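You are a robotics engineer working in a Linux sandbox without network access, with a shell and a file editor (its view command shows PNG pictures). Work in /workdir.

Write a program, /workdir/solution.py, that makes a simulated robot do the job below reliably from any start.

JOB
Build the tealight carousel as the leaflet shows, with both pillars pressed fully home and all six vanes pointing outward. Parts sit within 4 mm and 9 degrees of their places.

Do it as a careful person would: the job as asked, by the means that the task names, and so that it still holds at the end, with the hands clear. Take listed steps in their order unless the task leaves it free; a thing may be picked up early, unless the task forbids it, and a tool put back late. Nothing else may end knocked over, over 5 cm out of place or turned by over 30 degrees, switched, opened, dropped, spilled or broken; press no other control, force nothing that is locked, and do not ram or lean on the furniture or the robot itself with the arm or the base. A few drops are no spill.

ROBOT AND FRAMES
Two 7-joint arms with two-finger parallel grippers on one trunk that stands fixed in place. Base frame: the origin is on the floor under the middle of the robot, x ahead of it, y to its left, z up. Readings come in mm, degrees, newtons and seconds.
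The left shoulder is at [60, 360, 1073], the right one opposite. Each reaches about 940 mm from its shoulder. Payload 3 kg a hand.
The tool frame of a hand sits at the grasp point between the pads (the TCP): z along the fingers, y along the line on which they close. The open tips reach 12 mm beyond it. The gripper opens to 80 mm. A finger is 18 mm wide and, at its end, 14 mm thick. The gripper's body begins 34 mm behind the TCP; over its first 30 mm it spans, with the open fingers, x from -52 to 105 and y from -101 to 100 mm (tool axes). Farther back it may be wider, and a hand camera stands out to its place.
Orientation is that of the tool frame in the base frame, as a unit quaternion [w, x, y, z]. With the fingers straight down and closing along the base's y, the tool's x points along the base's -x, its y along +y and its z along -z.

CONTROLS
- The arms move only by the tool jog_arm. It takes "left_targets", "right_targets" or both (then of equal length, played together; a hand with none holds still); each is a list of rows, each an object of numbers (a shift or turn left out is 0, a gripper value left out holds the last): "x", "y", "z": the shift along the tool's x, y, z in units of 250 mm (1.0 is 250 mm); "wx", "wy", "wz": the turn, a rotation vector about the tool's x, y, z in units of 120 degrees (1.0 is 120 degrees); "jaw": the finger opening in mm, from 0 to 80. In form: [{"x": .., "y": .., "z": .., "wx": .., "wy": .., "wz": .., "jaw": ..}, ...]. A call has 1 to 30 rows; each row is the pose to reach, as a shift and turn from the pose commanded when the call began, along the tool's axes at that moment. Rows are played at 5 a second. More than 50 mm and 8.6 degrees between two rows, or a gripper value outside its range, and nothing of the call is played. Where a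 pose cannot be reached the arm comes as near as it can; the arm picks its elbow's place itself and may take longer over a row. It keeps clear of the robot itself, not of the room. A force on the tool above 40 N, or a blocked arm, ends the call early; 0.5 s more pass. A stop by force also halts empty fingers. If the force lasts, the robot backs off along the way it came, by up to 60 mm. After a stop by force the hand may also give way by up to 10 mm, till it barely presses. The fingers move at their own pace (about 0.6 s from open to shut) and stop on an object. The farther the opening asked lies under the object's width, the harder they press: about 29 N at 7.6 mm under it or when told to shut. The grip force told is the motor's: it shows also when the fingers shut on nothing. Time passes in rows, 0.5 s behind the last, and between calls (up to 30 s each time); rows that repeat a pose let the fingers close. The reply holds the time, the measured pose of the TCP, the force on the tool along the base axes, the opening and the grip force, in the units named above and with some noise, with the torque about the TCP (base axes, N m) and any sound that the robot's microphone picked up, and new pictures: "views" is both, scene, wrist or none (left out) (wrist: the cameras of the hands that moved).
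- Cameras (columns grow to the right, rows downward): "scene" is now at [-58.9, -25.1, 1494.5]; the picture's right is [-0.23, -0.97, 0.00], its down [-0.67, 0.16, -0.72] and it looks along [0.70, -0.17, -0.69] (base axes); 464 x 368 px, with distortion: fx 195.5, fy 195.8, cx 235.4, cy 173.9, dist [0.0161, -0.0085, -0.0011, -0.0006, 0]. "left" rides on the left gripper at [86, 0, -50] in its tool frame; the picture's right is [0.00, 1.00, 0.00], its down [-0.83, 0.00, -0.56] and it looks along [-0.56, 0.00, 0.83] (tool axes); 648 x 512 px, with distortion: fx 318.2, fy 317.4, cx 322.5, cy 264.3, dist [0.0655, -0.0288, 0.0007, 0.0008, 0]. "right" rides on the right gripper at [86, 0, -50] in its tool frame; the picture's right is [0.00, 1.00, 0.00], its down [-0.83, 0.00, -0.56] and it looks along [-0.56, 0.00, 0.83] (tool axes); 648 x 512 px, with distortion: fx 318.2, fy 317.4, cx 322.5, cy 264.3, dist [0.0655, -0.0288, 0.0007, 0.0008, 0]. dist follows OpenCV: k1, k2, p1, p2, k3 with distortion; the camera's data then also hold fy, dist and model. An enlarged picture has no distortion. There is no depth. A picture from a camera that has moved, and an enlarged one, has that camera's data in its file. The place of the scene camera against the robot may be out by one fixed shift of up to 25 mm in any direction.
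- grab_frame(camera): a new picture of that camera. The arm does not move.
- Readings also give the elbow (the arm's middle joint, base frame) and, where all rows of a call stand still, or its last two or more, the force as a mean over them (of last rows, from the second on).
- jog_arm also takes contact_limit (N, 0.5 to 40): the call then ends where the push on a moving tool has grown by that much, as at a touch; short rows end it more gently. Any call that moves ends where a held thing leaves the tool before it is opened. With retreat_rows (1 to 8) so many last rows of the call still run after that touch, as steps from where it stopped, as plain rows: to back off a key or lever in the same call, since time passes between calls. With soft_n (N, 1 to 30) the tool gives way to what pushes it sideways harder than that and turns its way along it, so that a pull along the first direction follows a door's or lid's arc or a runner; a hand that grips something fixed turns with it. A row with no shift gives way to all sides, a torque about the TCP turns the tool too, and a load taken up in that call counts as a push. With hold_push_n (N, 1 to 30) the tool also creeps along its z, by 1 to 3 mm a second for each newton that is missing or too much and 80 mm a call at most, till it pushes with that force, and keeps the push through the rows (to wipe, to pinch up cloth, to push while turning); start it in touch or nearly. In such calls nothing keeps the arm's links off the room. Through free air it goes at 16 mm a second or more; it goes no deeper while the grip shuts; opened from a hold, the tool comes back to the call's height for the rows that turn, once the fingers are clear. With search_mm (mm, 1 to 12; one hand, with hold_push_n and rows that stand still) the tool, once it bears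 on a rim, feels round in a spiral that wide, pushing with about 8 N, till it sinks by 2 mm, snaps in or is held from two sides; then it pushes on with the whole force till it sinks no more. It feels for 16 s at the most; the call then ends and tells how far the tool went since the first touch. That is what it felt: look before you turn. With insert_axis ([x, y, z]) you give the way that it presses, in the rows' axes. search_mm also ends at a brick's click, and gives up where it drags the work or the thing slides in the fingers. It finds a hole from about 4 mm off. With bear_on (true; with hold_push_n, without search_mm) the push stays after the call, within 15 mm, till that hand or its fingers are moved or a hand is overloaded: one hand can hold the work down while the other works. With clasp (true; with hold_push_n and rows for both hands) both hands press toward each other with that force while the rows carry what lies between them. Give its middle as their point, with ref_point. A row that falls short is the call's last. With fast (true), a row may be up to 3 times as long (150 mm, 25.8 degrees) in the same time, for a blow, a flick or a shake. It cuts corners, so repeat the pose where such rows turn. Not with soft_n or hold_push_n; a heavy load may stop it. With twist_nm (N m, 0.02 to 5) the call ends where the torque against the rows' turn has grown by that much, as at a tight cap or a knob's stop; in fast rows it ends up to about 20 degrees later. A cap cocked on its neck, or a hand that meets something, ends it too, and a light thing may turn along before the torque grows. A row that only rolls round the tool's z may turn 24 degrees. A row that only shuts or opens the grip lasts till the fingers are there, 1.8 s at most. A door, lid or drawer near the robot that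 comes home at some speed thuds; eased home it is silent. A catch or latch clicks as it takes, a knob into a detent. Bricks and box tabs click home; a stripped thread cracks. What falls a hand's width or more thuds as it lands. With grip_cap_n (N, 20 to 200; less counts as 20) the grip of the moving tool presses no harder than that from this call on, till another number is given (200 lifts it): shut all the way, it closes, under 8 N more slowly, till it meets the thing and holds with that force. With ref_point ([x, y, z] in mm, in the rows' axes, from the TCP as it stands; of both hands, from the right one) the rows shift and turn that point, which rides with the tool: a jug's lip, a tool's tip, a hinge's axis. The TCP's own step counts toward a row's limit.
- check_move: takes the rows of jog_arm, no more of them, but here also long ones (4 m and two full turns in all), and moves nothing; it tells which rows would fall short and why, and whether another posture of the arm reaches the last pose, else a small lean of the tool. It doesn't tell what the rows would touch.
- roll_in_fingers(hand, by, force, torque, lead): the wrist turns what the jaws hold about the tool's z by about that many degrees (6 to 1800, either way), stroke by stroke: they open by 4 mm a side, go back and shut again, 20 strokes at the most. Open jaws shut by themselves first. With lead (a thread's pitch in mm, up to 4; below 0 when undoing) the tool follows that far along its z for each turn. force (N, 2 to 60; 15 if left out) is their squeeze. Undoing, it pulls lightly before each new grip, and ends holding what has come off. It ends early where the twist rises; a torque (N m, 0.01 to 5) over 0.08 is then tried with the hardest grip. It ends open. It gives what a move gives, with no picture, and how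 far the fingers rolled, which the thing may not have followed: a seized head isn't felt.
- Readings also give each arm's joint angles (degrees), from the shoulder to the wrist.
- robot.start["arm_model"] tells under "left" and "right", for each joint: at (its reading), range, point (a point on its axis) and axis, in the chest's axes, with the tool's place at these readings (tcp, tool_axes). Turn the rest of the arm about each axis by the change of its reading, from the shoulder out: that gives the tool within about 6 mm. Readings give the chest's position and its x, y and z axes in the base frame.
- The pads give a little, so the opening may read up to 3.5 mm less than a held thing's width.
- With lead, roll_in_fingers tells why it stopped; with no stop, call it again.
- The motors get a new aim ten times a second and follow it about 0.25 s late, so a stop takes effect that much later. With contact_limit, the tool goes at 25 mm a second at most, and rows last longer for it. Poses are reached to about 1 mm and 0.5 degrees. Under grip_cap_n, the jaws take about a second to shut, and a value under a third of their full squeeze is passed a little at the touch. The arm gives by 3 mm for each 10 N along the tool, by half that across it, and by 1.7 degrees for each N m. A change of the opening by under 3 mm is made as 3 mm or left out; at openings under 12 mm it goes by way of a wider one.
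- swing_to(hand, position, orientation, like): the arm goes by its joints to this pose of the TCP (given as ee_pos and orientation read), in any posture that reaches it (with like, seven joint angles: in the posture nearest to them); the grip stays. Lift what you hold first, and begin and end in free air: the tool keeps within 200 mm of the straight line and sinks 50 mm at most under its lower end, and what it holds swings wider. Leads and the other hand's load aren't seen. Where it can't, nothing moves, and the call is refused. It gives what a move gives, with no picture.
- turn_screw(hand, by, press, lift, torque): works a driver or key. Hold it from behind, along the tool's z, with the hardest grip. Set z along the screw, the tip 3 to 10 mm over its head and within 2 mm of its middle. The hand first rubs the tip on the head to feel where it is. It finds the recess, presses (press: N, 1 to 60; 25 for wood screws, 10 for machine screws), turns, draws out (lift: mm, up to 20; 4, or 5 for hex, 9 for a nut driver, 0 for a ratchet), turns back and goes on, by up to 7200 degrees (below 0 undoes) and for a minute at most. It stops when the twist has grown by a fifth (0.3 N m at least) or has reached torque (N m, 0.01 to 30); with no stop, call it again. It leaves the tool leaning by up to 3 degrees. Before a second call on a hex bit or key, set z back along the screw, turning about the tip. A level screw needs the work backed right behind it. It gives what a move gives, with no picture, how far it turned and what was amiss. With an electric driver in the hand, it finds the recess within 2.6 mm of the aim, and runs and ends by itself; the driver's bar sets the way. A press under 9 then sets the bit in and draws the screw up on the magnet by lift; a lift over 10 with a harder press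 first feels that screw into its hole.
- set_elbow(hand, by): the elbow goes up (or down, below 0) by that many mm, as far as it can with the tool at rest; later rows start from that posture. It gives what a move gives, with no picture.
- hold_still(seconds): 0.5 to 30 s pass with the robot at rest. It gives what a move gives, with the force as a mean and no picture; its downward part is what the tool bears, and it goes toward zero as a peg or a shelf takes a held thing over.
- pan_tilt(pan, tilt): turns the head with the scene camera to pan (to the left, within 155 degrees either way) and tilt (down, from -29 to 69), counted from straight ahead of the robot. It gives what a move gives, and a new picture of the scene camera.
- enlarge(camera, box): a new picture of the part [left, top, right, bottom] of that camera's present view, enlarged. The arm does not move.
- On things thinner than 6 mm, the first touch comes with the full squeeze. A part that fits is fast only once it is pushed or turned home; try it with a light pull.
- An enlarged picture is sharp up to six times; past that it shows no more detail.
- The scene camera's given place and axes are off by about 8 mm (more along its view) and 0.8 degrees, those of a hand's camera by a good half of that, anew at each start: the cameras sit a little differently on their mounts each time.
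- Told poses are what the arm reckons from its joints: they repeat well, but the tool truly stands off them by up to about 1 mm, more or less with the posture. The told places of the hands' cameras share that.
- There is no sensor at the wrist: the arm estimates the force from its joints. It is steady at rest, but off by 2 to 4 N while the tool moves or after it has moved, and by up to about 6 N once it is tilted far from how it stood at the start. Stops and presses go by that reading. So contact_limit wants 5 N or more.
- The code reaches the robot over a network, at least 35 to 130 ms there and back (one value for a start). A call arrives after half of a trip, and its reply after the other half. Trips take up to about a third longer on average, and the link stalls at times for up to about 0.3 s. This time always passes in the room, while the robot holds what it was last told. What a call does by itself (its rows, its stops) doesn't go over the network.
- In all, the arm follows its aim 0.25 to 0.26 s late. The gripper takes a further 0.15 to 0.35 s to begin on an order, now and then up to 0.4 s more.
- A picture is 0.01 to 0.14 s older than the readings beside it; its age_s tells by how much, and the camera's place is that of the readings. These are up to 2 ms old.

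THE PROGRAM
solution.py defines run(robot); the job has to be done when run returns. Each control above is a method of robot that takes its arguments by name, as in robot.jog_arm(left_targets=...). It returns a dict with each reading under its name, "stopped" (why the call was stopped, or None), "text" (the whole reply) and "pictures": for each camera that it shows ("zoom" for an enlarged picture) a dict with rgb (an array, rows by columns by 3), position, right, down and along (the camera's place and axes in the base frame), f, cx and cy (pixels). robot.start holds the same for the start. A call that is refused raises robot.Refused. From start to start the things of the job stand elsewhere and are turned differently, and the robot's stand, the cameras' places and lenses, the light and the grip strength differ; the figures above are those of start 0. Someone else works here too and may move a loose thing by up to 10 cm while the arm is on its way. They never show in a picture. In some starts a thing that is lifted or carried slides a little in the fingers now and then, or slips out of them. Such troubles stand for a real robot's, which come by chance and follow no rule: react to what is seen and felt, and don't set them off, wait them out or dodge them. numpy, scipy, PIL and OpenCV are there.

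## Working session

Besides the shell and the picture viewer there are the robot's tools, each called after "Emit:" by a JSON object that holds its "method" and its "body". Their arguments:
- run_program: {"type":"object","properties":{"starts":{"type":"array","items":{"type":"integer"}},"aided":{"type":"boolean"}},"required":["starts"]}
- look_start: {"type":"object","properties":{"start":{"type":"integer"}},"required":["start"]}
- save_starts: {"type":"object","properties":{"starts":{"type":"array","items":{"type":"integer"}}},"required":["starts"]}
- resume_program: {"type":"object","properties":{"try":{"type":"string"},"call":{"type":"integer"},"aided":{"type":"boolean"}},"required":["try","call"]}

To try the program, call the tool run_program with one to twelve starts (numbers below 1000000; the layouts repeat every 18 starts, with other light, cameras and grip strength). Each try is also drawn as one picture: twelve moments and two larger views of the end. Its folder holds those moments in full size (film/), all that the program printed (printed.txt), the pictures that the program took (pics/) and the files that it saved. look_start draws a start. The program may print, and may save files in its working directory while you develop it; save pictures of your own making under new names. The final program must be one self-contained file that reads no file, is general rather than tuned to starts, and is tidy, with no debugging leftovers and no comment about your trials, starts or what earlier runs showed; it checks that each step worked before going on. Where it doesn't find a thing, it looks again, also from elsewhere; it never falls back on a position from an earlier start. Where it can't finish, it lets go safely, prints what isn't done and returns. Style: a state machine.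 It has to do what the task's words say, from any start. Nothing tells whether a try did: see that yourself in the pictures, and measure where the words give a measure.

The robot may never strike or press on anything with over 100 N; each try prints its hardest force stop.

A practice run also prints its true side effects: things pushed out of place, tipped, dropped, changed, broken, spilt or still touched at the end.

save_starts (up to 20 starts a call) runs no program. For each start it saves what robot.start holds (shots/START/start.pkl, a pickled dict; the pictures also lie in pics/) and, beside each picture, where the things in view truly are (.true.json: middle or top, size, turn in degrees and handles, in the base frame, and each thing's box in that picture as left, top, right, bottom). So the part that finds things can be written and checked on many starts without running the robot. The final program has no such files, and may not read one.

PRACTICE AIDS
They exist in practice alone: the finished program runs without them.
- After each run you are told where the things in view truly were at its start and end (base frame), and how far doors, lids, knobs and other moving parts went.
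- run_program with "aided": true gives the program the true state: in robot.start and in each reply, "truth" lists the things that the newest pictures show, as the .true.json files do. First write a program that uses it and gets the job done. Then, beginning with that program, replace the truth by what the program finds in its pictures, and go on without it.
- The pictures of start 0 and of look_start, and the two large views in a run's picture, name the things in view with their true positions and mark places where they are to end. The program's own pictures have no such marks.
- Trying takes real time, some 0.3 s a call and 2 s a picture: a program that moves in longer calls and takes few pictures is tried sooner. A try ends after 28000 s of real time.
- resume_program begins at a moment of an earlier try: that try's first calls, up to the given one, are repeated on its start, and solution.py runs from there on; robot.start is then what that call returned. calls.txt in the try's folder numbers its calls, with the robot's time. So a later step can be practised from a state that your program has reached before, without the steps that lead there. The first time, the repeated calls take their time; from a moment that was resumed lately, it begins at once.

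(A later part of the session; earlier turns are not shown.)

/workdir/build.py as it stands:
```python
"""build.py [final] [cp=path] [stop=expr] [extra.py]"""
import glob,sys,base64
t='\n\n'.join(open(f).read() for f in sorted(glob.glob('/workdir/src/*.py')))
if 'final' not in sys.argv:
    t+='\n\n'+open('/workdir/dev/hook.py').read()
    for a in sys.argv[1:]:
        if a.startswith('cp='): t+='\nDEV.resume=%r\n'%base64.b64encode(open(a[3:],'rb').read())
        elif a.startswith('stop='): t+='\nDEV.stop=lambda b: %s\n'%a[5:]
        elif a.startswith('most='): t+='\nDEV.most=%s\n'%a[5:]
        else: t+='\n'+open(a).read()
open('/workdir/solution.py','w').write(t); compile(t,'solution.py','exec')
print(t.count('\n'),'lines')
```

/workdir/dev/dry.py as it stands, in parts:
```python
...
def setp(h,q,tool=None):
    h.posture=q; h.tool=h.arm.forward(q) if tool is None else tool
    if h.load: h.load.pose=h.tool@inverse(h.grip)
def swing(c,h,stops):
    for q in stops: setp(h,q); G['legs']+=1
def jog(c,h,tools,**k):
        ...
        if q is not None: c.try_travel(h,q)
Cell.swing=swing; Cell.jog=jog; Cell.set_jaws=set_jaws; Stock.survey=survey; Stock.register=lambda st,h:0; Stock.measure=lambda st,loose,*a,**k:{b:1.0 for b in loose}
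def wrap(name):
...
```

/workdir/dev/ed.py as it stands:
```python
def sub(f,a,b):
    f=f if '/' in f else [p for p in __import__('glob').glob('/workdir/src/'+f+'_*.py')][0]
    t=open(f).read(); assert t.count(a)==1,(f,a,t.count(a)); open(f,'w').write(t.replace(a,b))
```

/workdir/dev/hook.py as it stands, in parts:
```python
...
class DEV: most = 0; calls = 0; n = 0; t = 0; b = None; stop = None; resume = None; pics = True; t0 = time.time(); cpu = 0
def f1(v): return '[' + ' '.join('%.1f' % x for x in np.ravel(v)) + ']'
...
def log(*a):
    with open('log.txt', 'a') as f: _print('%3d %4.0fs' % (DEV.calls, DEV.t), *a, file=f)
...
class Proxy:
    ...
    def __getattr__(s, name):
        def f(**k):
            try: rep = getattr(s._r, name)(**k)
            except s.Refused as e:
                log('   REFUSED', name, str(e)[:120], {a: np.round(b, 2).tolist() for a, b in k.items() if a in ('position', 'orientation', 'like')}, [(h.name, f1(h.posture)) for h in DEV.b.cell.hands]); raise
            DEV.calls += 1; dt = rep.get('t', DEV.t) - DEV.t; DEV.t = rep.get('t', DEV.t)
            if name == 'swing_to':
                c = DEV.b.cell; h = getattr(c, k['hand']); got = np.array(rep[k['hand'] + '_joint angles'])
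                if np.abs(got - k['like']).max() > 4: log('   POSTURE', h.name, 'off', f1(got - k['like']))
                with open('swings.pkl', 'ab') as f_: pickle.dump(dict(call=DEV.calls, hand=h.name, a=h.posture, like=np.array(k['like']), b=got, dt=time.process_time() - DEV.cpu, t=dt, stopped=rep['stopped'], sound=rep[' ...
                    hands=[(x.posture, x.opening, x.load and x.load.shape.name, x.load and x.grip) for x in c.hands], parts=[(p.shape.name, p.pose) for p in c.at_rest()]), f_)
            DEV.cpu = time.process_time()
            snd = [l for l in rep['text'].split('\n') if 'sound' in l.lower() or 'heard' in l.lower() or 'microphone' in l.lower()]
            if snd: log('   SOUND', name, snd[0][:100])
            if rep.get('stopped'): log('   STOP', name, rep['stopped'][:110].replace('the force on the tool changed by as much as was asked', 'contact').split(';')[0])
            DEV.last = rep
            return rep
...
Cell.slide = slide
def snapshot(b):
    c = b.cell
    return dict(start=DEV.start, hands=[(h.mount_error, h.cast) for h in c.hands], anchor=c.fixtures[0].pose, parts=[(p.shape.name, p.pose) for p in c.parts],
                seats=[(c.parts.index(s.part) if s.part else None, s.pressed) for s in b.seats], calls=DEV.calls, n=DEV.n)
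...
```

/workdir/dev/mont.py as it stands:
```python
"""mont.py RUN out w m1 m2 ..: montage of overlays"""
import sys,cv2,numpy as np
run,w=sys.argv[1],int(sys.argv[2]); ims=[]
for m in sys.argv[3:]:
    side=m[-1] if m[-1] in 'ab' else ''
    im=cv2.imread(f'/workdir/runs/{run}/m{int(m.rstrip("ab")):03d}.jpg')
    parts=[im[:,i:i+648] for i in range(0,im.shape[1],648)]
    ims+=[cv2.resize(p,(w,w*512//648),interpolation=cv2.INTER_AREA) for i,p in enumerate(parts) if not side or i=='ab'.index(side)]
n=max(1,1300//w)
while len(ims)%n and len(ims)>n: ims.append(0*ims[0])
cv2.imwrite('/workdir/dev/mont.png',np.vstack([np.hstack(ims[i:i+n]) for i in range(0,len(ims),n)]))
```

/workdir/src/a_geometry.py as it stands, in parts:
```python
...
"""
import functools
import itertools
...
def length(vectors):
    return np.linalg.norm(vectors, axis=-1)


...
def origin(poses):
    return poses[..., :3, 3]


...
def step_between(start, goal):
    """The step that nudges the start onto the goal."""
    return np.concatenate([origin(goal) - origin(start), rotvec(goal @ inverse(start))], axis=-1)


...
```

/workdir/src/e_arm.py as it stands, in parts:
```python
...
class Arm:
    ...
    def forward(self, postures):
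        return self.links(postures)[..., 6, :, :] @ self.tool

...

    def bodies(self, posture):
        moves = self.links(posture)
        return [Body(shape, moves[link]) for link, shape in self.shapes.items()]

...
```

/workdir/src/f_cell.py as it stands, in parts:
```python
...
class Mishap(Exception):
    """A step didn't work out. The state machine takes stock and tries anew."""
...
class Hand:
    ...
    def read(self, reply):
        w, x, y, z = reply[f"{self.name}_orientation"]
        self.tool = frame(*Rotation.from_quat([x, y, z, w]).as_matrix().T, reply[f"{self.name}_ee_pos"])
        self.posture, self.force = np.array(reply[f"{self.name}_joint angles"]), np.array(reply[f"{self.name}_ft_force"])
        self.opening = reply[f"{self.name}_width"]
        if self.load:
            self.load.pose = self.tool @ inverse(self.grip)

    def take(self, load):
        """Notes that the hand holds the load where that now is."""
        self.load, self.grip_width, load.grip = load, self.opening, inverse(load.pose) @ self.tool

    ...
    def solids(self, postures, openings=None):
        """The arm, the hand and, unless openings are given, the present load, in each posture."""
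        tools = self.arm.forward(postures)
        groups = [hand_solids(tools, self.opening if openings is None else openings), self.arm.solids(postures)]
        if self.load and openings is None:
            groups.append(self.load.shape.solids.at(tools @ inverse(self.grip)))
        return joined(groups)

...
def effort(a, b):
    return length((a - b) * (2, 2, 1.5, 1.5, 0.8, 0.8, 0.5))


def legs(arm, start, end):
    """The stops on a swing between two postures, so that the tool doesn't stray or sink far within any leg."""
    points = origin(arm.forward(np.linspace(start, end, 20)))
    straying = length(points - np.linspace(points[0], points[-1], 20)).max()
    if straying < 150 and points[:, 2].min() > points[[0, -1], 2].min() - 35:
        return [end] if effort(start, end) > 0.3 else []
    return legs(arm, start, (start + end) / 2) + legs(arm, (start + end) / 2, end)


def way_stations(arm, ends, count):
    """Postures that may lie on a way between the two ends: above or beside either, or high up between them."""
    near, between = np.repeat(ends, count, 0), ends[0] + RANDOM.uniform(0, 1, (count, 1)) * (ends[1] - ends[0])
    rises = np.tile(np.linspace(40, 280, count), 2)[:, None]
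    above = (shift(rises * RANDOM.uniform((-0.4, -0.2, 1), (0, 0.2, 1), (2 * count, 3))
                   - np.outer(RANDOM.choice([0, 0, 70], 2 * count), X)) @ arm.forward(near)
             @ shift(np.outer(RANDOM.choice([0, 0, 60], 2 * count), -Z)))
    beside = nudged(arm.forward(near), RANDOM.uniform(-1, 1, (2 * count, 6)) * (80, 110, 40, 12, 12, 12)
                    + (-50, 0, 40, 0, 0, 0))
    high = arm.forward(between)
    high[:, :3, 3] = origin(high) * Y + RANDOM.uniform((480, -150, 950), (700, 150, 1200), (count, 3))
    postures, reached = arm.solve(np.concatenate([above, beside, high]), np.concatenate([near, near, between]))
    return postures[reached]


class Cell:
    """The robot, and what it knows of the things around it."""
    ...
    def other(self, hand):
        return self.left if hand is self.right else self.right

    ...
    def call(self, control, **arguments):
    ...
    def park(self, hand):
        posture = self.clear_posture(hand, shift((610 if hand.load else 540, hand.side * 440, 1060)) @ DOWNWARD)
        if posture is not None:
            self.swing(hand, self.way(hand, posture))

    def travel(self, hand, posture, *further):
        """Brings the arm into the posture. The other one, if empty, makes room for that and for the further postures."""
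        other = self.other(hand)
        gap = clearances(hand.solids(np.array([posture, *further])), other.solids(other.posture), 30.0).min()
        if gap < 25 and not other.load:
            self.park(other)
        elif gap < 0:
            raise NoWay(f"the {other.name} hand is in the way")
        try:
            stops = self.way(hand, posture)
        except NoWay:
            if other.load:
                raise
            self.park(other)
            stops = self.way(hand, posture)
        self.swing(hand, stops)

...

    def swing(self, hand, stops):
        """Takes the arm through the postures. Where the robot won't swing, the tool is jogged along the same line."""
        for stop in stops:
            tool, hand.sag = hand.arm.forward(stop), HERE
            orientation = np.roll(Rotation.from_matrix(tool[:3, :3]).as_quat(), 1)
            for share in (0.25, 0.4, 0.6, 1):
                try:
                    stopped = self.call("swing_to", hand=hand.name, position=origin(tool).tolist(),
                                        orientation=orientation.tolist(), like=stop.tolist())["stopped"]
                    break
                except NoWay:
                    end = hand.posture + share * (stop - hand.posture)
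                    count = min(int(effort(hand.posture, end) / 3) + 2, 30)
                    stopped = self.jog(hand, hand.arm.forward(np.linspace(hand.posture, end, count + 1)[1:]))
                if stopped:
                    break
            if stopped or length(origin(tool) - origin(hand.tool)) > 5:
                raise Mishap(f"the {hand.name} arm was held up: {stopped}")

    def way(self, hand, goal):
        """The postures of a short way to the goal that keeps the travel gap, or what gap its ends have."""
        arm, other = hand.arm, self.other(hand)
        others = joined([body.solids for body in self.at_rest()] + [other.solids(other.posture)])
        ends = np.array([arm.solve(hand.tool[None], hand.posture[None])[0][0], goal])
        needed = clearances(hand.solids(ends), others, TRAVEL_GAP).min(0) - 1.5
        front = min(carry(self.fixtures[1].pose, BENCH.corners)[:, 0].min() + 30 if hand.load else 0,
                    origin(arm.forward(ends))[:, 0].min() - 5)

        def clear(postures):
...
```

```bash
cd /workdir && python3 - <<'E'
exec(open('/workdir/dev/ed.py').read())
t=open('src/f_cell.py').read()
a=t.index('def legs(arm'); b=t.index('def way_stations')
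t=t[:a]+'''def legs(arm, start, end):
    """The line between two postures, cut into legs of rows that a jog can take."""
    tools = arm.forward(np.linspace(start, end, 41))
    steps = step_between(tools[:-1], tools[1:])
    count = int(40 * max(length(steps[:, :3]).max() / 42, length(steps[:, 3:]).max() / 7.5, effort(start, end) / 1000)) + 1
    rows = np.linspace(start, end, count + 1)[1:]
    return np.array_split(rows, count // 14 + 1) if effort(start, end) > 0.3 else []


'''+t[b:]
a=t.index('    def swing(self'); b=t.index('    def way(self')
t=t[:a]+'''    def follow(self, hand, way):
        """Jogs the tool along the legs of the way. A swing may take any detour, so it only mends the arm's posture."""
        for leg in way:
            tools = hand.arm.forward(leg)
            stopped = self.jog(hand, tools)
            if not stopped and hand.arm.apart(hand.posture, leg[-1]) > 25:
                stopped = self.swing(hand, leg[-1])
            if stopped or length(step_between(tools[-1], hand.tool)) > 8:
                raise Mishap(f"the {hand.name} arm was held up: {stopped}")

    def swing(self, hand, posture):
        tool = hand.arm.forward(posture)
        orientation = np.roll(Rotation.from_matrix(tool[:3, :3]).as_quat(), 1)
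        with contextlib.suppress(NoWay):
            return self.call("swing_to", hand=hand.name, position=origin(tool).tolist(), orientation=orientation.tolist(),
                             like=posture.tolist())["stopped"]

'''+t[b:]
t=t.replace('self.swing(hand, self.way(hand, posture))','self.follow(hand, self.way(hand, posture))')
t=t.replace('''            stops = self.way(hand, posture)
        except''','''            way = self.way(hand, posture)
        except''').replace('''            stops = self.way(hand, posture)
        self.swing(hand, stops)''','''            way = self.way(hand, posture)
        self.follow(hand, way)''')
t=t.replace('"""The postures of a short way to the goal','"""The legs of a short way to the goal')
open('src/f_cell.py','w').write(t)
sub('a','import functools','import contextlib\nimport functools')
sub('e','''    def bodies(self, posture):''','''    def apart(self, one, other):
        """How far the links stand in one posture from where they do in the other."""
        return length(origin(self.solids(one).poses) - origin(self.solids(other).poses)).max()

    def bodies(self, posture):''')
sub('/workdir/dev/dry.py','''    for q in stops: setp(h,q); G['legs']+=1''','''    for q in stops: setp(h,q[-1]); G['legs']+=1''')
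sub('/workdir/dev/dry.py','Cell.swing=swing','Cell.follow=swing')
sub('/workdir/dev/hook.py','''            DEV.cpu = time.process_time()
''','''            DEV.cpu = time.process_time()
            for l in rep['text'].split('\\n'):
                if 'leant' in l or 'fell short' in l or 'falls short' in l or 'short of' in l: log('   TEXT', name, l[:160])
''')
sub('/workdir/dev/hook.py','''def snapshot(b):''','''_follow = Cell.follow
def follow(self, hand, way):
    for leg in way:
        a = hand.posture; _jog = self.jog
        def jog(h, tools, **k):
            t = DEV.t; r = _jog(h, tools, **k); d = h.arm.apart(h.posture, leg[-1]); e = step_between(tools[-1], h.tool)
            with open('legs.pkl', 'ab') as f_: pickle.dump(dict(call=DEV.calls, hand=h.name, a=a, like=leg[-1], b=h.posture, rows=len(leg), t=DEV.t - t, e=e, d=d), f_)
            if d > 25 or length(e) > 2.5: log('   LEG', h.name, len(leg), 'apart %.0f' % d, f1(a), f1(leg[-1]), 'off', f1(h.posture - leg[-1]), f1(e))
            return r
        self.jog = jog
        try: _follow(self, hand, [leg])
        finally: del self.jog
Cell.follow = follow
def snapshot(b):''')
E
python3 build.py most=4 && cat dev/lg.py
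```

```text
2499 lines
"""lg.py RUN [a b]: anomalies, or the lines of calls a..b"""
import sys,re,glob
for d in sorted(glob.glob('/workdir/runs/'+sys.argv[1]+'*')):
    L=open(d+'/log.txt').read().split('\n'); print('==',d[14:]); n=0; cur=''
    for l in L:
        m=re.match(r' *(\d+) +\d+s (.*)',l)
        if m: n=int(m[1])
        s=re.sub(r' *(\d+) +\d+s +',r'\1 ',l,count=1); s=re.sub(r'-?\b0\.0\b(?!\d)','0',s)
        if len(sys.argv)>2:
            if int(sys.argv[2])<=n<=int(sys.argv[3]): print(s[:230])
            continue
        if m and m[2].startswith('APPROACH'): cur=m[2].split()[2]
        sup=[float(x) for x in re.findall(r'[a-z]{3,4} (\d\.\d\d) \[',l)]
        if l.startswith('While') or 'Not in' in l or 'built' in l or 'Error' in l or 'end;' in l or 'dev stop' in l or 'DRAG' in l or 'SQUARE' in l: print(n,s[:130])
        elif 'STOP' in l and 'contact' not in l: print(cur,s[:130])
        elif 'STOP' in l and cur!='pillar': print(cur,s.replace('jog_arm stopped ','')[:70])
        elif sup and min(sup)<0.55: print(s[:170])
        elif 'confirm' in l and 'gone [] moved []' not in l: print(s[:250])
```

```bash
cd /workdir && python3 dev/lg.py 022_start12 0 200 | cut -c1-230
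```

```text
== 022_start12
0 SURVEY 
7 POSTURE right off [5.2 0 -5.1 0 0.5 0 -0.1]
27 parts 20 seated 1 top 740.0 [795.5 25.1 740.0]
27 APPROACH right tealight cost 1.1 at [769.5 -24.5 760.1] tilt 10 w 38.0 skew [0 0 0] part tilt 1
31 m001 teal 0.90 [-0.2 0.7 1.5 -0.2 -1.1 -0.5] misfit [99.5 -23.6 0.3] drift 
36 m002 teal 0.71 [0.7 0.1 -0.6 0.2 0.1 -0.1] misfit [99.0 16.9 0.2] drift 
36 INSERT right cost 0.4 opening 36.7
41 sag left [2.0 0.8 -2.0 0.2 0.6 0] [4.9 -0.1 -2.1]
43 m003 base 0.84 [0.2 0.9 0.6 0 0 0.3] | teal 0.72 [-0.7 0.2 0.5 0.2 -0.2 0] misfit [0.2 28.7 0.4] drift [0.9 0.3 1.4]
47 m004 base 0.86 [-0.4 -0.1 0 0 0 -0.1] | teal 0.63 [0.5 -0.1 -0.3 0 0.3 0] misfit [0.2 8.7 0.2] drift [0.4 0.2 0.3]
48 slide right off [0.5 -0.3 0.7 0 0.3 0] F [0.7 -0.5 0.5] [0.5 -0.9 1.3]
53 m005 base 0.85 [0.2 -0.3 0.1 0 0 0.2] | teal 0.85 [0.2 0.1 -0.1 0 -0.4 -0.3] misfit [0.6 -0.3 0.1] drift [0.1 0.4 0.3]
53 APPROACH right tealight cost 1.7 at [626.2 -20.8 759.8] tilt 20 w 38.0 skew [0 0 0] part tilt 1
57 m006 teal 0.75 [-0.9 0.6 1.4 -0.2 0.3 0.8] drift 
58 slide right off [-0.6 -0.1 0.8 -0.1 -0.2 0.3] F [-0.3 -0.4 1.7] [1.6 -0.2 1.6]
62 m007 teal 0.76 [0.2 -0.1 -0.2 0 0 0] drift 
62 PUT_DOWN right cost 7.0 opening 36.7
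65 m008 teal 0.77 [0.5 0.1 -0.7 -0.2 -0.9 0.1] drift 
66 STOP jog_arm stopped in row 12 (right hand): contact
66 slide right off [0.7 -0.8 5.4 0.3 -0.4 -0.1] F [0.1 0.8 0.8] [0.9 -1.3 1.5]
68 APPROACH right tealight cost 1.7 at [668.7 -206.6 759.5] tilt 20 w 38.0 skew [0 0 0] part tilt 0
72 m009 teal 0.58 [-1.1 4.1 0.1 -0.6 -0.2 -0.4] drift 
While in state 'approach': the tealight is not where it was.
72 RECOVER 
72 SURVEY 
79 POSTURE right off [4.3 0.1 -4.6 0 1.1 0.1 -0.6]
99 confirm: gone [] moved []
99 search tealight colour 0.91 edges 0.67 doubt 0.00 [666.8 -198.7 741.3] tilt 1
99 parts 20 seated 2 top 740.0 [795.5 25.1 740.0]
99 APPROACH right tealight cost 1.7 at [669.1 -200.6 760.8] tilt 21 w 38.0 skew [0 0 0] part tilt 1
103 m010 teal 0.77 [-0.4 0.6 0.7 -0.3 -0.6 0.4] drift 
108 m011 teal 0.78 [2.7 0.3 -2.4 0 -0.7 0] drift 
108 PUT_DOWN right cost 6.9 opening 36.7
111 m012 teal 0.82 [1.1 0.1 -0.8 -0.1 -0.1 0] drift 
112 STOP jog_arm stopped in row 12 (right hand): contact
112 slide right off [0.7 0.4 3.7 0.1 0.3 0.2] F [0.9 -0.9 0.8] [0.4 -0.3 0.6]
114 APPROACH right tealight cost 1.7 at [673.3 -238.0 759.5] tilt 20 w 38.0 skew [0 0 0] part tilt 0
118 m013 teal 0.85 [-2.7 2.1 0.2 -2.7 -2.3 -0.1] drift 
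123 m014 teal 0.79 [0.2 0 -0.2 -0.1 -0.2 0] drift 
123 PUT_DOWN right cost 7.1 opening 36.7
126 m015 teal 0.77 [0.4 0 -0.5 -0.1 -0.6 0] drift 
127 STOP jog_arm stopped in row 11 (right hand): contact
127 slide right off [0 -0.5 5.6 0.3 0 -0.1] F [-0.2 1.2 1.2] [-0.1 0.3 0.9]
129 APPROACH right tealight cost 1.7 at [674.3 -236.7 759.5] tilt 20 w 38.0 skew [0 0 0] part tilt 0
133 m016 teal 0.56 [-2.0 3.5 0.4 -0.4 -2.2 0.2] drift 
While in state 'approach': the tealight is not where it was.
133 RECOVER 
133 SURVEY 
140 POSTURE right off [9.2 0 -9.4 0 0.4 0.1 -0.5]
160 confirm: gone [] moved []
160 search tealight colour 0.89 edges 0.67 doubt 0.00 [670.4 -229.9 740.8] tilt 1
160 parts 20 seated 2 top 740.0 [795.5 25.1 740.0]
160 APPROACH right tealight cost 1.7 at [672.9 -231.3 760.3] tilt 20 w 38.0 skew [0 0 0] part tilt 1
164 m017 teal 0.79 [-0.4 0.4 1.1 0.7 -0.7 -1.3] drift 
169 m018 teal 0.73 [2.2 0.1 -1.9 -0.1 -0.7 0] drift 
169 INSERT right cost 1.6 opening 36.7
174 sag left [-0.8 -2.9 -0.6 -0.4 -0.4 -0.1] [-2.9 -1.1 -0.6]
176 m019 base 0.83 [0.5 0.9 0 0 0 0] | teal 0.43 [1.6 0.5 0.1 -0.3 -0.3 0.1] misfit [2.1 28.8 0.6] drift [0.3 0.2 -0.1]
180 m020 base 0.75 [-0.5 -0.2 0 0 0 0] | teal 0.54 [-0.4 -0.1 1.0 0 1.9 0] misfit [4.3 8.6 0.7] drift [0 -0.1 0.2]
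184 m021 base 0.84 [-0.1 0.1 0 0 0 -0.2] | teal 0.43 [0 0.1 0.2 0 -0.5 0] misfit [0.5 8.1 1.6] drift [0.1 -0.2 0.1]
188 m022 base 0.79 [0.2 0.1 0.1 0 0 0] | teal 0.45 [-0.2 0 0.1 0.1 0.1 0] misfit [0.8 8.4 0] drift [0.2 -0.2 0.3]
189 slide right off [0.3 0.2 1.0 0 0.1 0] F [-1.3 -1.8 1.4] [-0.7 -2.3 4.2]
191 slide right off [0.1 0 -1.0 0 0 0] F [-0.7 -2.1 1.1] [0.8 -1.4 2.5]
194 m023 base 0.85 [-0.1 0.1 0 0 0 0] | teal 0.79 [0.1 0.3 -0.1 -0.2 -0.2 0.1] misfit [0.6 0.1 0.2] drift [0.3 -0.2 0.3]
194 APPROACH right tealight cost 0.5 at [668.4 -125.1 761.1] tilt 1 w 38.0 skew [0 0 0] part tilt 1
198 m024 teal 0.84 [0 0.7 1.0 0.1 -0.7 0.1] drift 
```

```bash
cd /workdir && python3 dev/lg.py 022_start12 218 340 | cut -c1-200; python3 dev/mont.py 022_start12 640 m19 m20 m21 m22 m23 m30
```

```text
== 022_start12
221 m028 base 0.87 [0.1 0 0.1 0 0 0.2] | teal 0.79 [0.1 -0.3 0 0.1 -0.2 0.2] misfit [0.5 -0.3 0.2] drift [0.2 0.1 0.3]
221 APPROACH right tealight cost 1.5 at [580.2 135.0 758.9] tilt 19 w 38.0 skew [0 0 0] part tilt 2
228 m029 teal 0.84 [-0.9 1.0 0.7 -2.2 1.2 -0.5] drift 
233 m030 teal 0.79 [0.6 0.1 -0.5 -0.2 -0.2 0.1] drift 
233 INSERT right cost 1.2 opening 36.7
238 sag left [-2.0 -3.0 -0.2 -0.3 -0.2 0.1] [-3.2 -1.6 -0.2]
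240 m031 base 0.89 [-1.2 0 -0.1 0 0 -0.4] | teal 0.68 [-1.3 -0.1 0.8 -0.2 -0.3 0] misfit [3.5 29.1 0.4] drift [-0.6 -0.3 -0.3]
244 m032 base 0.88 [0.3 0.1 0.1 0 0 0.2] | teal 0.60 [-0.3 -0.1 0.2 0.1 0 0] misfit [0.6 8.9 0.3] drift [-0.4 -0.3 -0.1]
245 slide right off [0.2 -0.7 2.5 0 0.3 -0.1] F [0.3 -0.8 0.8] [-1.3 -1.9 5.5]
246 slide right off [-0.1 0.6 -2.8 -0.1 -0.1 -0.1] F [-1.3 -1.9 5.5] [-0.4 -1.3 1.5]
249 m033 base 0.88 [0.1 0.1 0 0 0 0] | teal 0.60 [-0.2 -0.1 -0.2 0 -1.2 0] misfit [0.6 6.1 1.3] drift [-0.3 -0.2 -0.1]
253 m034 base 0.89 [0.1 0 -0.1 0 0 -0.1] | teal 0.61 [0 0 0.4 0.1 1.1 0] misfit [0.4 8.6 1.1] drift [-0.3 -0.2 -0.2]
254 slide right off [0.4 0 2.4 0.4 0.2 0] F [0.8 -0.8 1.1] [-1.5 -2.4 5.8]
255 slide right off [0.1 -0.4 -2.8 -0.2 -0.2 -0.1] F [-1.5 -2.4 5.8] [0.3 -1.3 1.1]
258 m035 base 0.89 [0.2 -0.1 0 0 0 0.1] | teal 0.60 [-0.2 0 -0.3 0 -1.2 0] misfit [0.5 6.2 1.5] drift [-0.3 -0.2 -0.1]
262 m036 base 0.89 [-0.2 0.1 -0.1 0 0 0] | teal 0.61 [0.1 0 0.3 0.1 1.2 0] misfit [0.7 8.2 1.4] drift [-0.3 -0.2 -0.2]
266 m037 base 0.88 [0.1 0 0 0 0 0] | teal 0.60 [-0.2 0 0.1 0.1 0 0] misfit [0.5 8.8 0.3] drift [-0.3 -0.2 -0.2]
267 STOP jog_arm stopped in row 6 (right hand): contact
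267 slide right off [0.2 0.2 2.6 -0.2 0.3 -0.1] F [-0.9 -1.1 0.4] [-0.9 -2.1 0.6]
271 m038 base 0.87 [0 -0.1 -0.1 0 0 0] | teal 0.60 [0 0 0 0 0 0] misfit [0.1 8.0 0.2] drift [-0.2 -0.1 -0.2]
272 slide right off [0 0.2 2.7 0.1 -0.1 0] F [-0.6 -0.1 -0.8] [-2.0 -0.3 2.7]
273 slide right off [-0.5 0.1 -2.2 0 0.3 -0.1] F [-2.0 -0.3 2.7] [-0.6 0 -0.3]
While in state 'insert': the tealight won't go in.
273 RECOVER 
275 m039 teal 0.73 [2.4 0.5 -1.7 -0.6 -0.2 0.2] misfit [3.2 28.1 0.7] drift 
275 SURVEY 
282 POSTURE right off [5.9 -0.1 -6.1 0.1 0.4 -0.2 0.1]
302 confirm: gone [] moved []
302 parts 20 seated 4 top 740.0 [795.5 25.1 740.0]
302 INSERT right cost 1.3 opening 36.7
306 sag left [-2.0 -1.8 1.6 0.3 -0.5 0.1] [-4.6 -3.1 1.6]
308 m040 base 0.89 [0.1 0.5 0 0 0 -0.2] | teal 0.62 [0.3 0.1 0.1 0.1 0.6 0] misfit [0.5 29.3 0.5] drift [0.2 0 0.2]
312 m041 base 0.83 [-0.1 0 0 0 0 0] | teal 0.63 [0.3 0 -0.2 0 0.1 0] misfit [0.3 8.6 0.1] drift [0.1 0 0.1]
313 STOP jog_arm stopped in row 5 (right hand): contact
313 slide right off [0 -0.1 7.9 0 0.1 -0.3] F [-0.1 -0.7 1.7] [0 -0.9 2.6]
317 m042 base 0.85 [0.1 -0.2 0 0 0 0] | teal 0.62 [0 0 0 0 0 0] misfit [0.2 8.2 0.1] drift [0.1 0 0.1]
318 STOP jog_arm stopped in row 5 (right hand): contact
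318 slide right off [-0.1 0.1 8.0 0 0 -0.1] F [0.4 -0.3 1.0] [0.2 -0.3 1.3]
322 m043 base 0.84 [-0.1 0.2 0 0 0 0] | teal 0.62 [0 0 0 0 -0.1 0] misfit [0.2 8.1 0.2] drift [0.1 0 0.1]
323 STOP jog_arm stopped in row 5 (right hand): contact
323 slide right off [0 0.1 8.0 0 -0.1 -0.2] F [0 0 1.5] [-0.3 0.1 2.7]
327 m044 base 0.85 [0.1 -0.2 0.1 0 0 0] | teal 0.62 [0 0 0 0 0 0] misfit [0.2 8.2 0.1] drift [0.1 0 0.2]
328 STOP jog_arm stopped in row 4 (right hand): contact
328 slide right off [-0.3 0.1 8.0 0 -0.1 0.4] F [-0.1 0.3 1.2] [-0.1 0 2.3]
While in state 'insert': the tealight won't go in.
329 RECOVER 
331 m045 teal 0.76 [1.6 0.4 -1.2 -0.4 -0.4 0.2] misfit [2.4 29.8 0.5] drift 
331 SURVEY 
338 POSTURE right off [5.2 0.1 -5.4 -0.2 0.9 0.3 -0.3]Traceback (most recent call last):
  File "/workdir/dev/mont.py", line 6, in <module>
    im=cv2.imread(f'/workdir/runs/{run}/m{int(m.rstrip("ab")):03d}.jpg')
                                          ~~~^^^^^^^^^^^^^^^^
ValueError: invalid literal for int() with base 10: 'm19'
```

View /workdir/dev/mont.png

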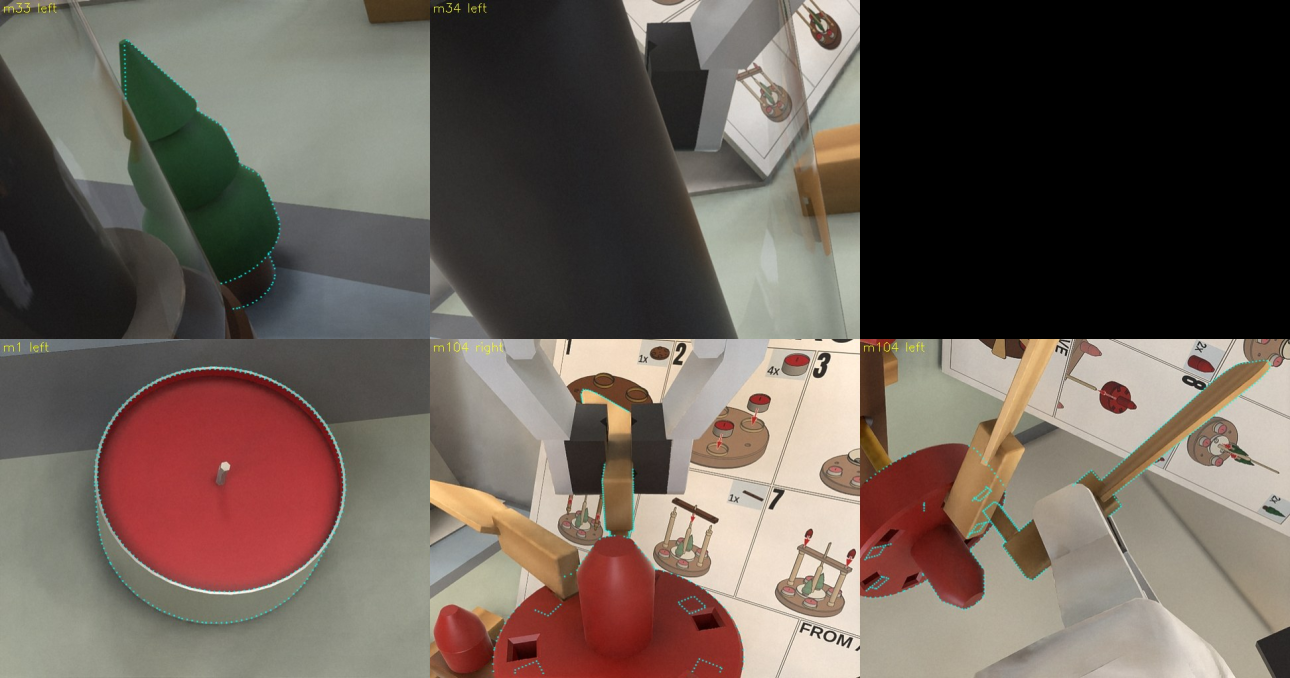

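```bash
cd /workdir && cat dev/mont.py; python3 dev/mont.py 022_start12 640 19 41
```

```text
"""mont.py RUN out w m1 m2 ..: montage of overlays"""
import sys,cv2,numpy as np
run,w=sys.argv[1],int(sys.argv[2]); ims=[]
for m in sys.argv[3:]:
    side=m[-1] if m[-1] in 'ab' else ''
    im=cv2.imread(f'/workdir/runs/{run}/m{int(m.rstrip("ab")):03d}.jpg')
    parts=[im[:,i:i+648] for i in range(0,im.shape[1],648)]
    ims+=[cv2.resize(p,(w,w*512//648),interpolation=cv2.INTER_AREA) for i,p in enumerate(parts) if not side or i=='ab'.index(side)]
n=max(1,1300//w)
while len(ims)%n and len(ims)>n: ims.append(0*ims[0])
cv2.imwrite('/workdir/dev/mont.png',np.vstack([np.hstack(ims[i:i+n]) for i in range(0,len(ims),n)]))
```

View /workdir/dev/mont.png

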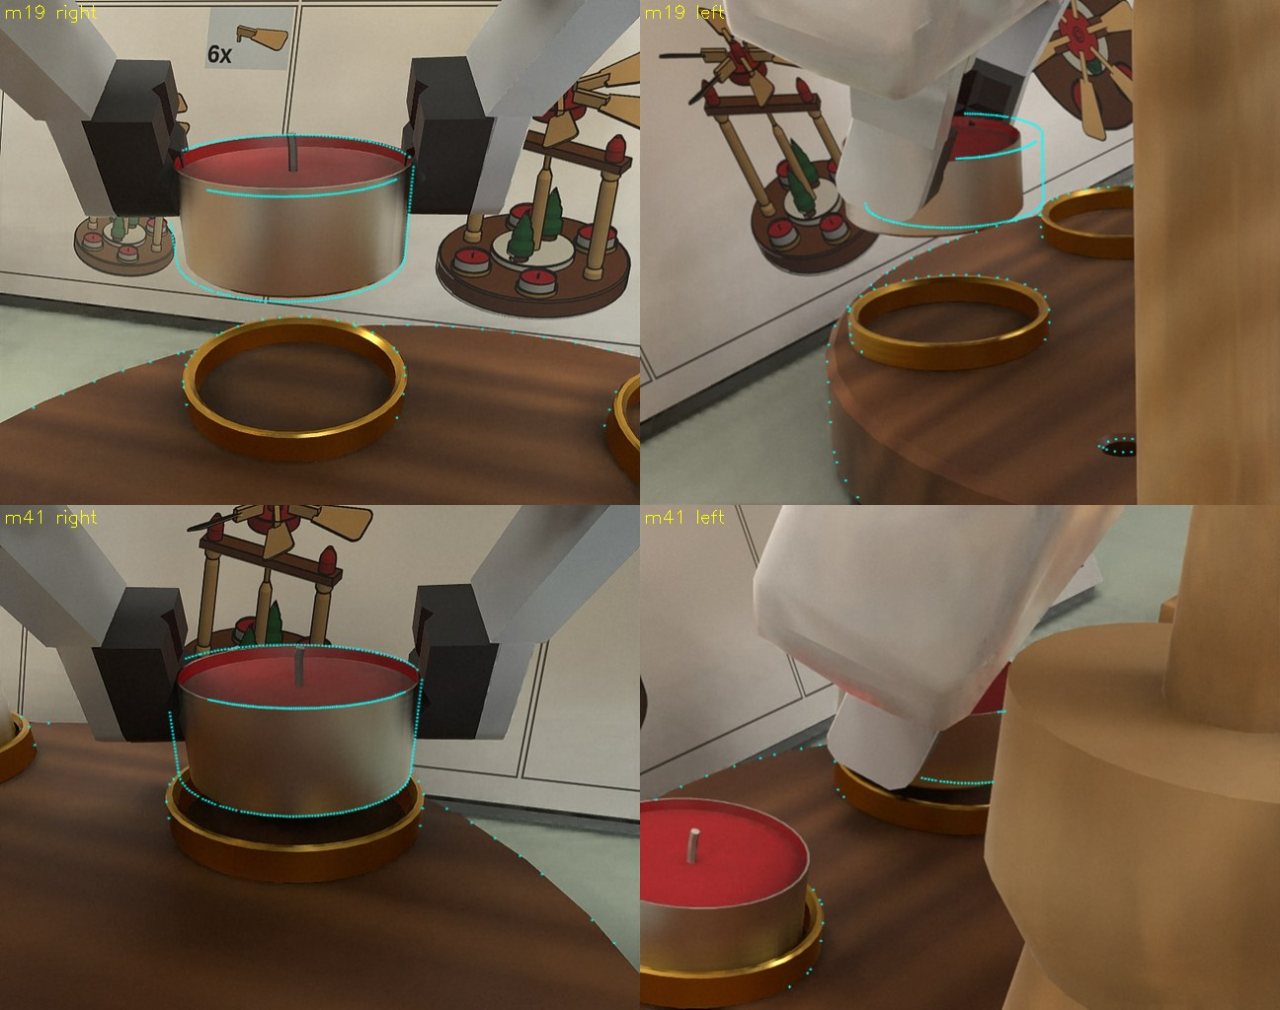

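```bash
cd /workdir && cat src/c_vision.py; sed -n '/^def catch_up/,$p' src/d_search.py
```

```text
# ---------------------------------------------------------------------------------------------------------------------
# Vision: fitting the models to the edges in pictures
# ---------------------------------------------------------------------------------------------------------------------

CONTRAST = np.array([[1 / 3, 1, 0], [1 / 3, -1, 1], [1 / 3, 0, -1]], np.float32) * np.float32([1, 2, 2])
# The support that is granted to a body whose outline is hidden.
UNSEEN = 0.62
KINDRED = {"wood": "warm", "walnut": "warm", "brass": "warm", "white": "grey", "metal": "grey"}


def ramp(values, low, high):
    return np.clip((values - low) / (high - low), 0, 1)


def chroma(rgb):
    return -np.diff(np.log(rgb + 3), axis=-1)


def colour_shares(rgb, cast):
    """How much each pixel is of each colour, from 0 to 1. The cast is the chroma that the camera gives to the mat."""
    a, b = np.moveaxis(chroma(rgb) - cast, -1, 0)
    red, green = ramp(a - 1.2 * np.maximum(b, 0), 0.3, 0.5), ramp(-a, 0.18, 0.34)
    warm = ramp(a + b, 0.2, 0.36) * (1 - red) * (1 - green)
    walnut = warm * ramp(a - b, 0.04, 0.13)
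    grey = 1 - np.maximum(np.maximum(red, green), warm)
    return {"red": red, "green": green, "warm": warm, "walnut": walnut, "wood": warm - walnut, "grey": grey,
            "brass": warm * ramp(b, 0.35, 0.55), "white": grey * ramp(a, 0.01, 0.05), "metal": 0 * grey}


class View:
    """A picture without distortion, with the pose of its camera and the hands as they stood when it was taken."""

    def __init__(self, picture, pose, hand, cast, blockers=()):
        self.rgb = picture["rgb"].astype(np.float32)
        self.focal, self.middle = picture["f"], np.array([picture["cx"], picture["cy"]])
        self.size = np.array(self.rgb.shape[1::-1])
        self.pose, self.hand, self.cast, self.blockers = pose, hand, cast, list(blockers)
        self.pads = None

    def shares(self):
        """The picture's colours, with white and black told from the mat by their brightness."""
        rgb = cv2.GaussianBlur(self.rgb, (0, 0), 1.0 if self.focal > 600 else 0.6)
        shares, light = colour_shares(rgb, self.cast), rgb.mean(2)
        mat = np.median(light[shares["grey"] >= np.percentile(shares["grey"], 80)])
        return dict(shares, white=shares["white"] * (light > 1.12 * mat), black=light < 0.45 * mat, brass=shares["wood"])

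    def project(self, points):
        """Pixels and depths of points of the base frame."""
        local = (points - origin(self.pose)) @ self.pose[:3, :3]
        depth = np.maximum(local[..., 2], 1.0)
        return local[..., :2] / depth[..., None] * self.focal + self.middle, depth

    def shows(self, pixels, border=0):
        return ((pixels >= border) & (pixels <= self.size - 1 - border)).all(-1)


def sample(image, pixels):
    """The image's values at an N x M x 2 array of pixels."""
    return cv2.remap(image, pixels.astype(np.float32), None, cv2.INTER_LINEAR, borderMode=cv2.BORDER_REPLICATE)


def lumps_on_rays(eye, points, bodies):
    """Yields body, lump and where each ray enters and leaves it, for the lumps that come near any of the rays."""
    rays = unit(points - eye)
    for body in bodies:
        if length(np.cross(rays, body.centre - eye)).min() < body.shape.radius:
            back = inverse(body.pose)
            local_eye, local_points = carry(back, eye)[0], carry(back, points)
            local_rays = rays @ body.pose[:3, :3]
            for lump in body.shape.lumps:
                near = length(np.cross(local_rays, lump.centre - local_eye)) < lump.radius
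                if near.any():
                    enter, leave = np.ones(len(points)), np.zeros(len(points))
                    enter[near], leave[near] = lump.crossing(local_eye, local_points[near])
                    yield body, lump, enter, leave


def outline(body, view, scene, count=240):
    """Points on the body's visible outlines, the outward normals of their planes of sight, and their pieces."""
    eye = carry(inverse(body.pose), origin(view.pose))[0]
    pieces = body.shape.pieces
    edges, owners = [], []
    for i, piece in enumerate(pieces):
        sight = eye - piece.edges[:, 0]
        if isinstance(piece, Mark):
            seen = ((sight * piece.must_face).sum(1) > 0) & ((sight * piece.must_not_face).sum(1) < 0)
            seen &= angle(sight, -piece.must_not_face[0]) < 75
        else:
            seen = (sight[:, None] * piece.edge_normals).sum(-1).prod(1) < 0
        edges.append(piece.edges[seen])
        owners += [i] * seen.sum()
    edges, owners = np.concatenate(edges), np.array(owners, int)
    span = length(np.cross(unit(edges[:, 0] - eye), unit(edges[:, 1] - eye)))
    span *= np.array([(sum(span[owners == i]) + 1e-6) ** -0.3 for i in range(len(pieces))])[owners]
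    at = np.interp((np.arange(count) + 0.5) / count * span.sum(), np.append(0, span.cumsum()), np.arange(len(span) + 1))
    edges, owners = edges[at.astype(int)], owners[at.astype(int)]
    points = edges[:, 0] + (at % 1)[:, None] * (edges[:, 1] - edges[:, 0])
    normals = unit(np.cross(edges[:, 0] - eye, edges[:, 1] - eye))
    inside = np.array([piece.centre for piece in pieces])[owners] - eye
    normals *= -np.sign((normals * inside).sum(1))[:, None]
    colours = body.shape.colours[owners]

    world = carry(body.pose, points)
    keep = view.shows(view.project(world)[0], 6)
    beside = carry(body.pose, points + 0.4 * normals)
    marked = np.array([isinstance(piece, Mark) for piece in pieces])[owners]
    others = [other for other in scene if other is not body] + view.blockers
    for other, lump, enter, leave in lumps_on_rays(origin(view.pose), beside, [body] + others):
        crossed = (leave > enter) & ~(marked & (lump is body.shape.lumps[0]) & (other is body))
        keep &= ~(crossed & (enter < 0.998)) & ~(crossed & (colours == lump.colour) & (other is body))
    return points[keep], normals[keep], owners[keep]


def edge_candidates(view, points, normals, colours, reach, count=4):
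    """For each outline point, the likeliest edges within reach: their planes of sight (camera axes) and scores."""
    pixels, depth = view.project(points)
    across = unit((normals @ view.pose[:3, :3])[:, :2])
    along = across[:, ::-1] * (1, -1)
    wanted = reach * view.focal / np.median(depth)
    pitch = max(1.0, wanted / 24)
    steps = np.arange(-int(wanted / pitch) - 8, int(wanted / pitch) + 9) * pitch
    lines = pixels[:, None] + steps[:, None] * across[:, None]
    rgb = sum(sample(view.rgb, lines + k * pitch * along[:, None]) for k in (-2, -1, 0, 1, 2)) / 5
    tones = rgb @ CONTRAST
    slope = ndimage.gaussian_filter1d(tones, 1.2, axis=1, order=1)
    size = length(slope)
    strength = size / (ndimage.uniform_filter1d(tones[..., 0], 7, axis=1) + 15)
    score = strength / (strength + 0.04) * side_agreement(view, rgb, slope, colours)
    before, after = np.roll(size, 1, 1), np.roll(size, -1, 1)
    score *= (size >= before) & (size > after) & view.shows(lines, 2)
    score[:, :6] = score[:, -6:] = 0
    offset = steps + pitch * 0.5 * (after - before) / np.maximum(2 * size - before - after, 1e-6)
    best = np.argsort(-score, axis=1)[:, :count]
    score, offset = np.take_along_axis(score, best, 1), np.take_along_axis(offset, best, 1)
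    found = pixels[:, None] + np.where(score > 0, offset, 0)[..., None] * across[:, None] - view.middle
    planes = np.dstack([np.repeat(across[:, None], count, 1), -(found * across[:, None]).sum(-1) / view.focal])
    return unit(planes), score


def side_agreement(view, rgb, slope, colours):
    """How well the colours on the two sides of each spot on the lines suit the edge of a piece of its colour."""
    shares = colour_shares(rgb, view.cast)
    agreement = np.ones(rgb.shape[:2])
    for colour in set(colours):
        rows = colours == colour
        if colour in ("shade", "black"):
            agreement[rows] = np.where(slope[rows, :, 0] > 0, 1.0, 0.1)
        else:
            own = ndimage.uniform_filter1d(shares[colour][rows], 3, axis=1)
            kin = ndimage.uniform_filter1d(shares[KINDRED.get(colour, colour)][rows], 3, axis=1)
            agreement[rows] = (0.15 + 0.85 * np.roll(kin, 3, 1)) * (1 - 0.6 * np.roll(own, -4, 1))
    return agreement


def fit(loose, views, scene, reaches=(3.0, 1.2, 0.6), drift=None, mounts=False):
    """Moves the loose bodies till their outlines lie on the edges in the views.

    loose maps each body to how far it may be off: along and about the axes of its pivot. drift gives, for each hand,
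    how far its pictures may have been taken from their told poses. With mounts, one common correction of each hand's
    camera is found as well. Returns for each body the share of its outline that was found, and these corrections.
    """
    bodies = list(loose)
    hands = sorted({view.hand for view in views}) if mounts else []
    drift = drift or {}
    spreads = [loose[body] for body in bodies] + [(6, 6, 6, 0.8, 0.8, 0.8)] * len(hands)
    spreads += [drift.get(view.hand, 0.2) * np.array([1, 1, 1, 0.15, 0.15, 0.15]) for view in views]
    stiffness = 1 / np.square(np.array(spreads, float).ravel())
    x = np.zeros((len(spreads), 6))
    blocks = [[len(bodies) + len(hands) + j] + [len(bodies) + i for i, hand in enumerate(hands) if hand == view.hand]
              for j, view in enumerate(views)]
    pivots, view_starts = [body.pivot for body in bodies], [view.pose for view in views]
    body_starts = [inverse(body.pivot) @ body.pose for body in bodies]
    for reach in reaches:
        matches = []
        for (i, body), (j, view) in itertools.product(enumerate(bodies), enumerate(views)):
            if body.shape is OPEN_PADS and body is not view.pads:
                continue
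            points, normals, owners = outline(body, view, scene)
            if len(points) > 5:
                world, normals = carry(body.pose, points), normals @ body.pose[:3, :3].T
                colours = body.shape.colours[owners]
                matches.append((i, j, points) + edge_candidates(view, world, normals, colours, reach))
        for width in reach * np.array([0.7, 0.5, 0.35, 0.25, 0.25]):
            curvature, pull = np.diag(stiffness), stiffness * x.ravel()
            found, wanted = np.zeros((2, len(bodies)))
            for i, j, points, planes, scores in matches:
                body, view = bodies[i], views[j]
                world = carry(body.pose, points)
                local = (world - origin(view.pose)) @ view.pose[:3, :3]
                pixel = np.median(local[:, 2]) / view.focal
                errors = (planes * local[:, None]).sum(-1)
                weights = scores / (1 + np.square(errors / max(width, 0.6 * pixel))) ** 2
                rows = np.arange(len(points)), weights.argmax(1)
                error, weight, plane = errors[rows], weights[rows], planes[rows]
                normal = plane @ view.pose[:3, :3].T @ pivots[i][:3, :3]
                lever = carry(inverse(pivots[i]), world) - x[i, :3]
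                of_body = np.hstack([normal, np.radians(np.cross(lever, normal))])
                of_view = -np.hstack([plane, np.radians(np.cross(local, plane))])
                jacobian = np.hstack([of_body] + [of_view] * len(blocks[j]))
                index = (6 * np.array([i] + blocks[j])[:, None] + np.arange(6)).ravel()
                weighted = jacobian.T * weight / np.square(0.3 + 1.5 * pixel)
                curvature[np.ix_(index, index)] += weighted @ jacobian
                pull[index] += weighted @ error
                found[i] += ((np.abs(error) < 0.3 + pixel) * np.minimum(scores[rows] / 0.3, 1)).sum()
                wanted[i] += len(points)
            x -= np.linalg.solve(curvature, pull).reshape(-1, 6)
            for i, body in enumerate(bodies):
                body.move_to(pivots[i] @ nudged(HERE, x[i]) @ body_starts[i], bodies)
            for j, view in enumerate(views):
                view.pose = view_starts[j] @ nudged(HERE, x[blocks[j]].sum(0))
    for view, pose in zip(views, view_starts):
        view.fitted, view.pose = view.pose, pose
    support = dict(zip(bodies, (found + 20 * UNSEEN) / (wanted + 20)))
    return support, {hand: nudged(HERE, x[len(bodies) + i]) for i, hand in enumerate(hands)}
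def catch_up(body, slack, views, scene, drift):
    """Moves the body to where it fits clearly better, in case it has slipped or spun farther than one fit reaches."""
    start, pivot, finds = body.pose, body.pivot, []
    steps = RANDOM.uniform(-1, 1, (48, 6)) * np.linspace(3, 8, 48)[:, None] * slack * (np.array(slack) >= 1)
    if body.seat and body.shape in SPINNERS:
        steps = np.outer(sorted(np.arange(-174, 180, 12), key=abs), (0, 0, 0, 0, 0, 1))
    for count, step in enumerate(np.vstack([np.zeros(6), steps])):
        body.move_to(pivot @ nudged(HERE, step) @ inverse(pivot) @ start)
        support = fit({body: np.multiply(slack, 2)}, views, scene, (4.0, 1.5, 0.8), drift)[0][body]
        if body.markers:
            markers = {Body(marker.shape, marker.pose): (1, 1, 1, 2, 2, 2) for marker in body.markers}
            others = [other for other in scene if other not in body.markers] + list(markers)
            support = (support + np.mean(list(fit(markers, views, others, (4.0, 1.5), drift)[0].values()))) / 2
        finds.append((support - 0.05 * (count > 0), body.pose if count else start))
        if max(find[0] for find in finds) > (0.55 if body.shape is BASE else 0.72 if body.shape is TEALIGHT else 0.84):
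            break
    body.move_to(max(finds, key=lambda find: find[0])[1])


def camera_error(bodies, views, scene, offsets):
    """The correction of the views' camera, near one of the offsets, that lays the bodies' outlines on the edges."""
    told, tries = [view.pose for view in views], []
    for offset in offsets:
        for view, pose in zip(views, told):
            view.pose = pose @ shift(offset)
        support, errors = fit(dict.fromkeys(bodies, FIXED), views, scene, (4.0, 2.0, 1.0), mounts=True)
        tries.append((np.mean(list(support.values())) - length(offset) / 500, shift(offset) @ errors[views[0].hand]))
    error = max(tries, key=lambda tried: tried[0])[1]
    for view, pose in zip(views, told):
        view.pose = pose @ error
    return error


def search(shape, views, known, area, racks, count=900):
    """The likeliest pose of one more thing of this shape: in the racks, or on their table within the area."""
    evidence, top = [Evidence(view, shape, known) for view in views], racks[2, 3]
    rests = [(rest, ON_TOP, 0.0) for rest in shape.usual]
    if shape.fallen:
        poses = np.array(shape.usual + shape.fallen)[RANDOM.integers(len(shape.usual + shape.fallen), size=count)]
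        askew = shape.grounded(turn(RANDOM.normal(size=(count, 3)) * 20) @ poses)
        rests += [(rest, ON_TOP, 0.12) for rest in shape.fallen]
        rests += [(shift(np.outer(RANDOM.choice([0, 0, 10, BASE_TOP], count), Z)) @ askew, ANY_WAY, 0.18)]
    spins = about(Z, RANDOM.uniform(-1, 1, count) * (5 if shape is RACKS else 180))
    poses = np.concatenate([shift(top * Z) @ spins @ rest for rest, _, _ in rests])
    groups = np.split(onto_colour(shape, poses, evidence, area), len(rests))
    if shape.racked:
        groups, rests = groups + [racks @ np.array(shape.racked)], rests + [(None, ON_TOP, 0.0)]
    leaders = []
    for poses, (_, freedom, doubt) in zip(groups, rests):
        poses, scores = improved(shape, poses, freedom, evidence, 8.0, top - 1)
        slack = (3, 3, 1, 1.5, 1.5, 8) if freedom is ON_TOP else (3, 3, 3, 8, 8, 8)
        others = np.flatnonzero(length(origin(poses) - origin(poses[0])) > 10)
        leaders += [(scores[i] - doubt, poses[i], slack, doubt) for i in [0, *others[:1]]]
    leaders.sort(key=lambda leader: -leader[0])
    finds = [on_edges(shape, pose, views, evidence, known, slack, doubt)
             for score, pose, slack, doubt in leaders[:6] if score > leaders[0][0] - 0.3]
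    return max(finds, key=lambda find: find.score)
```

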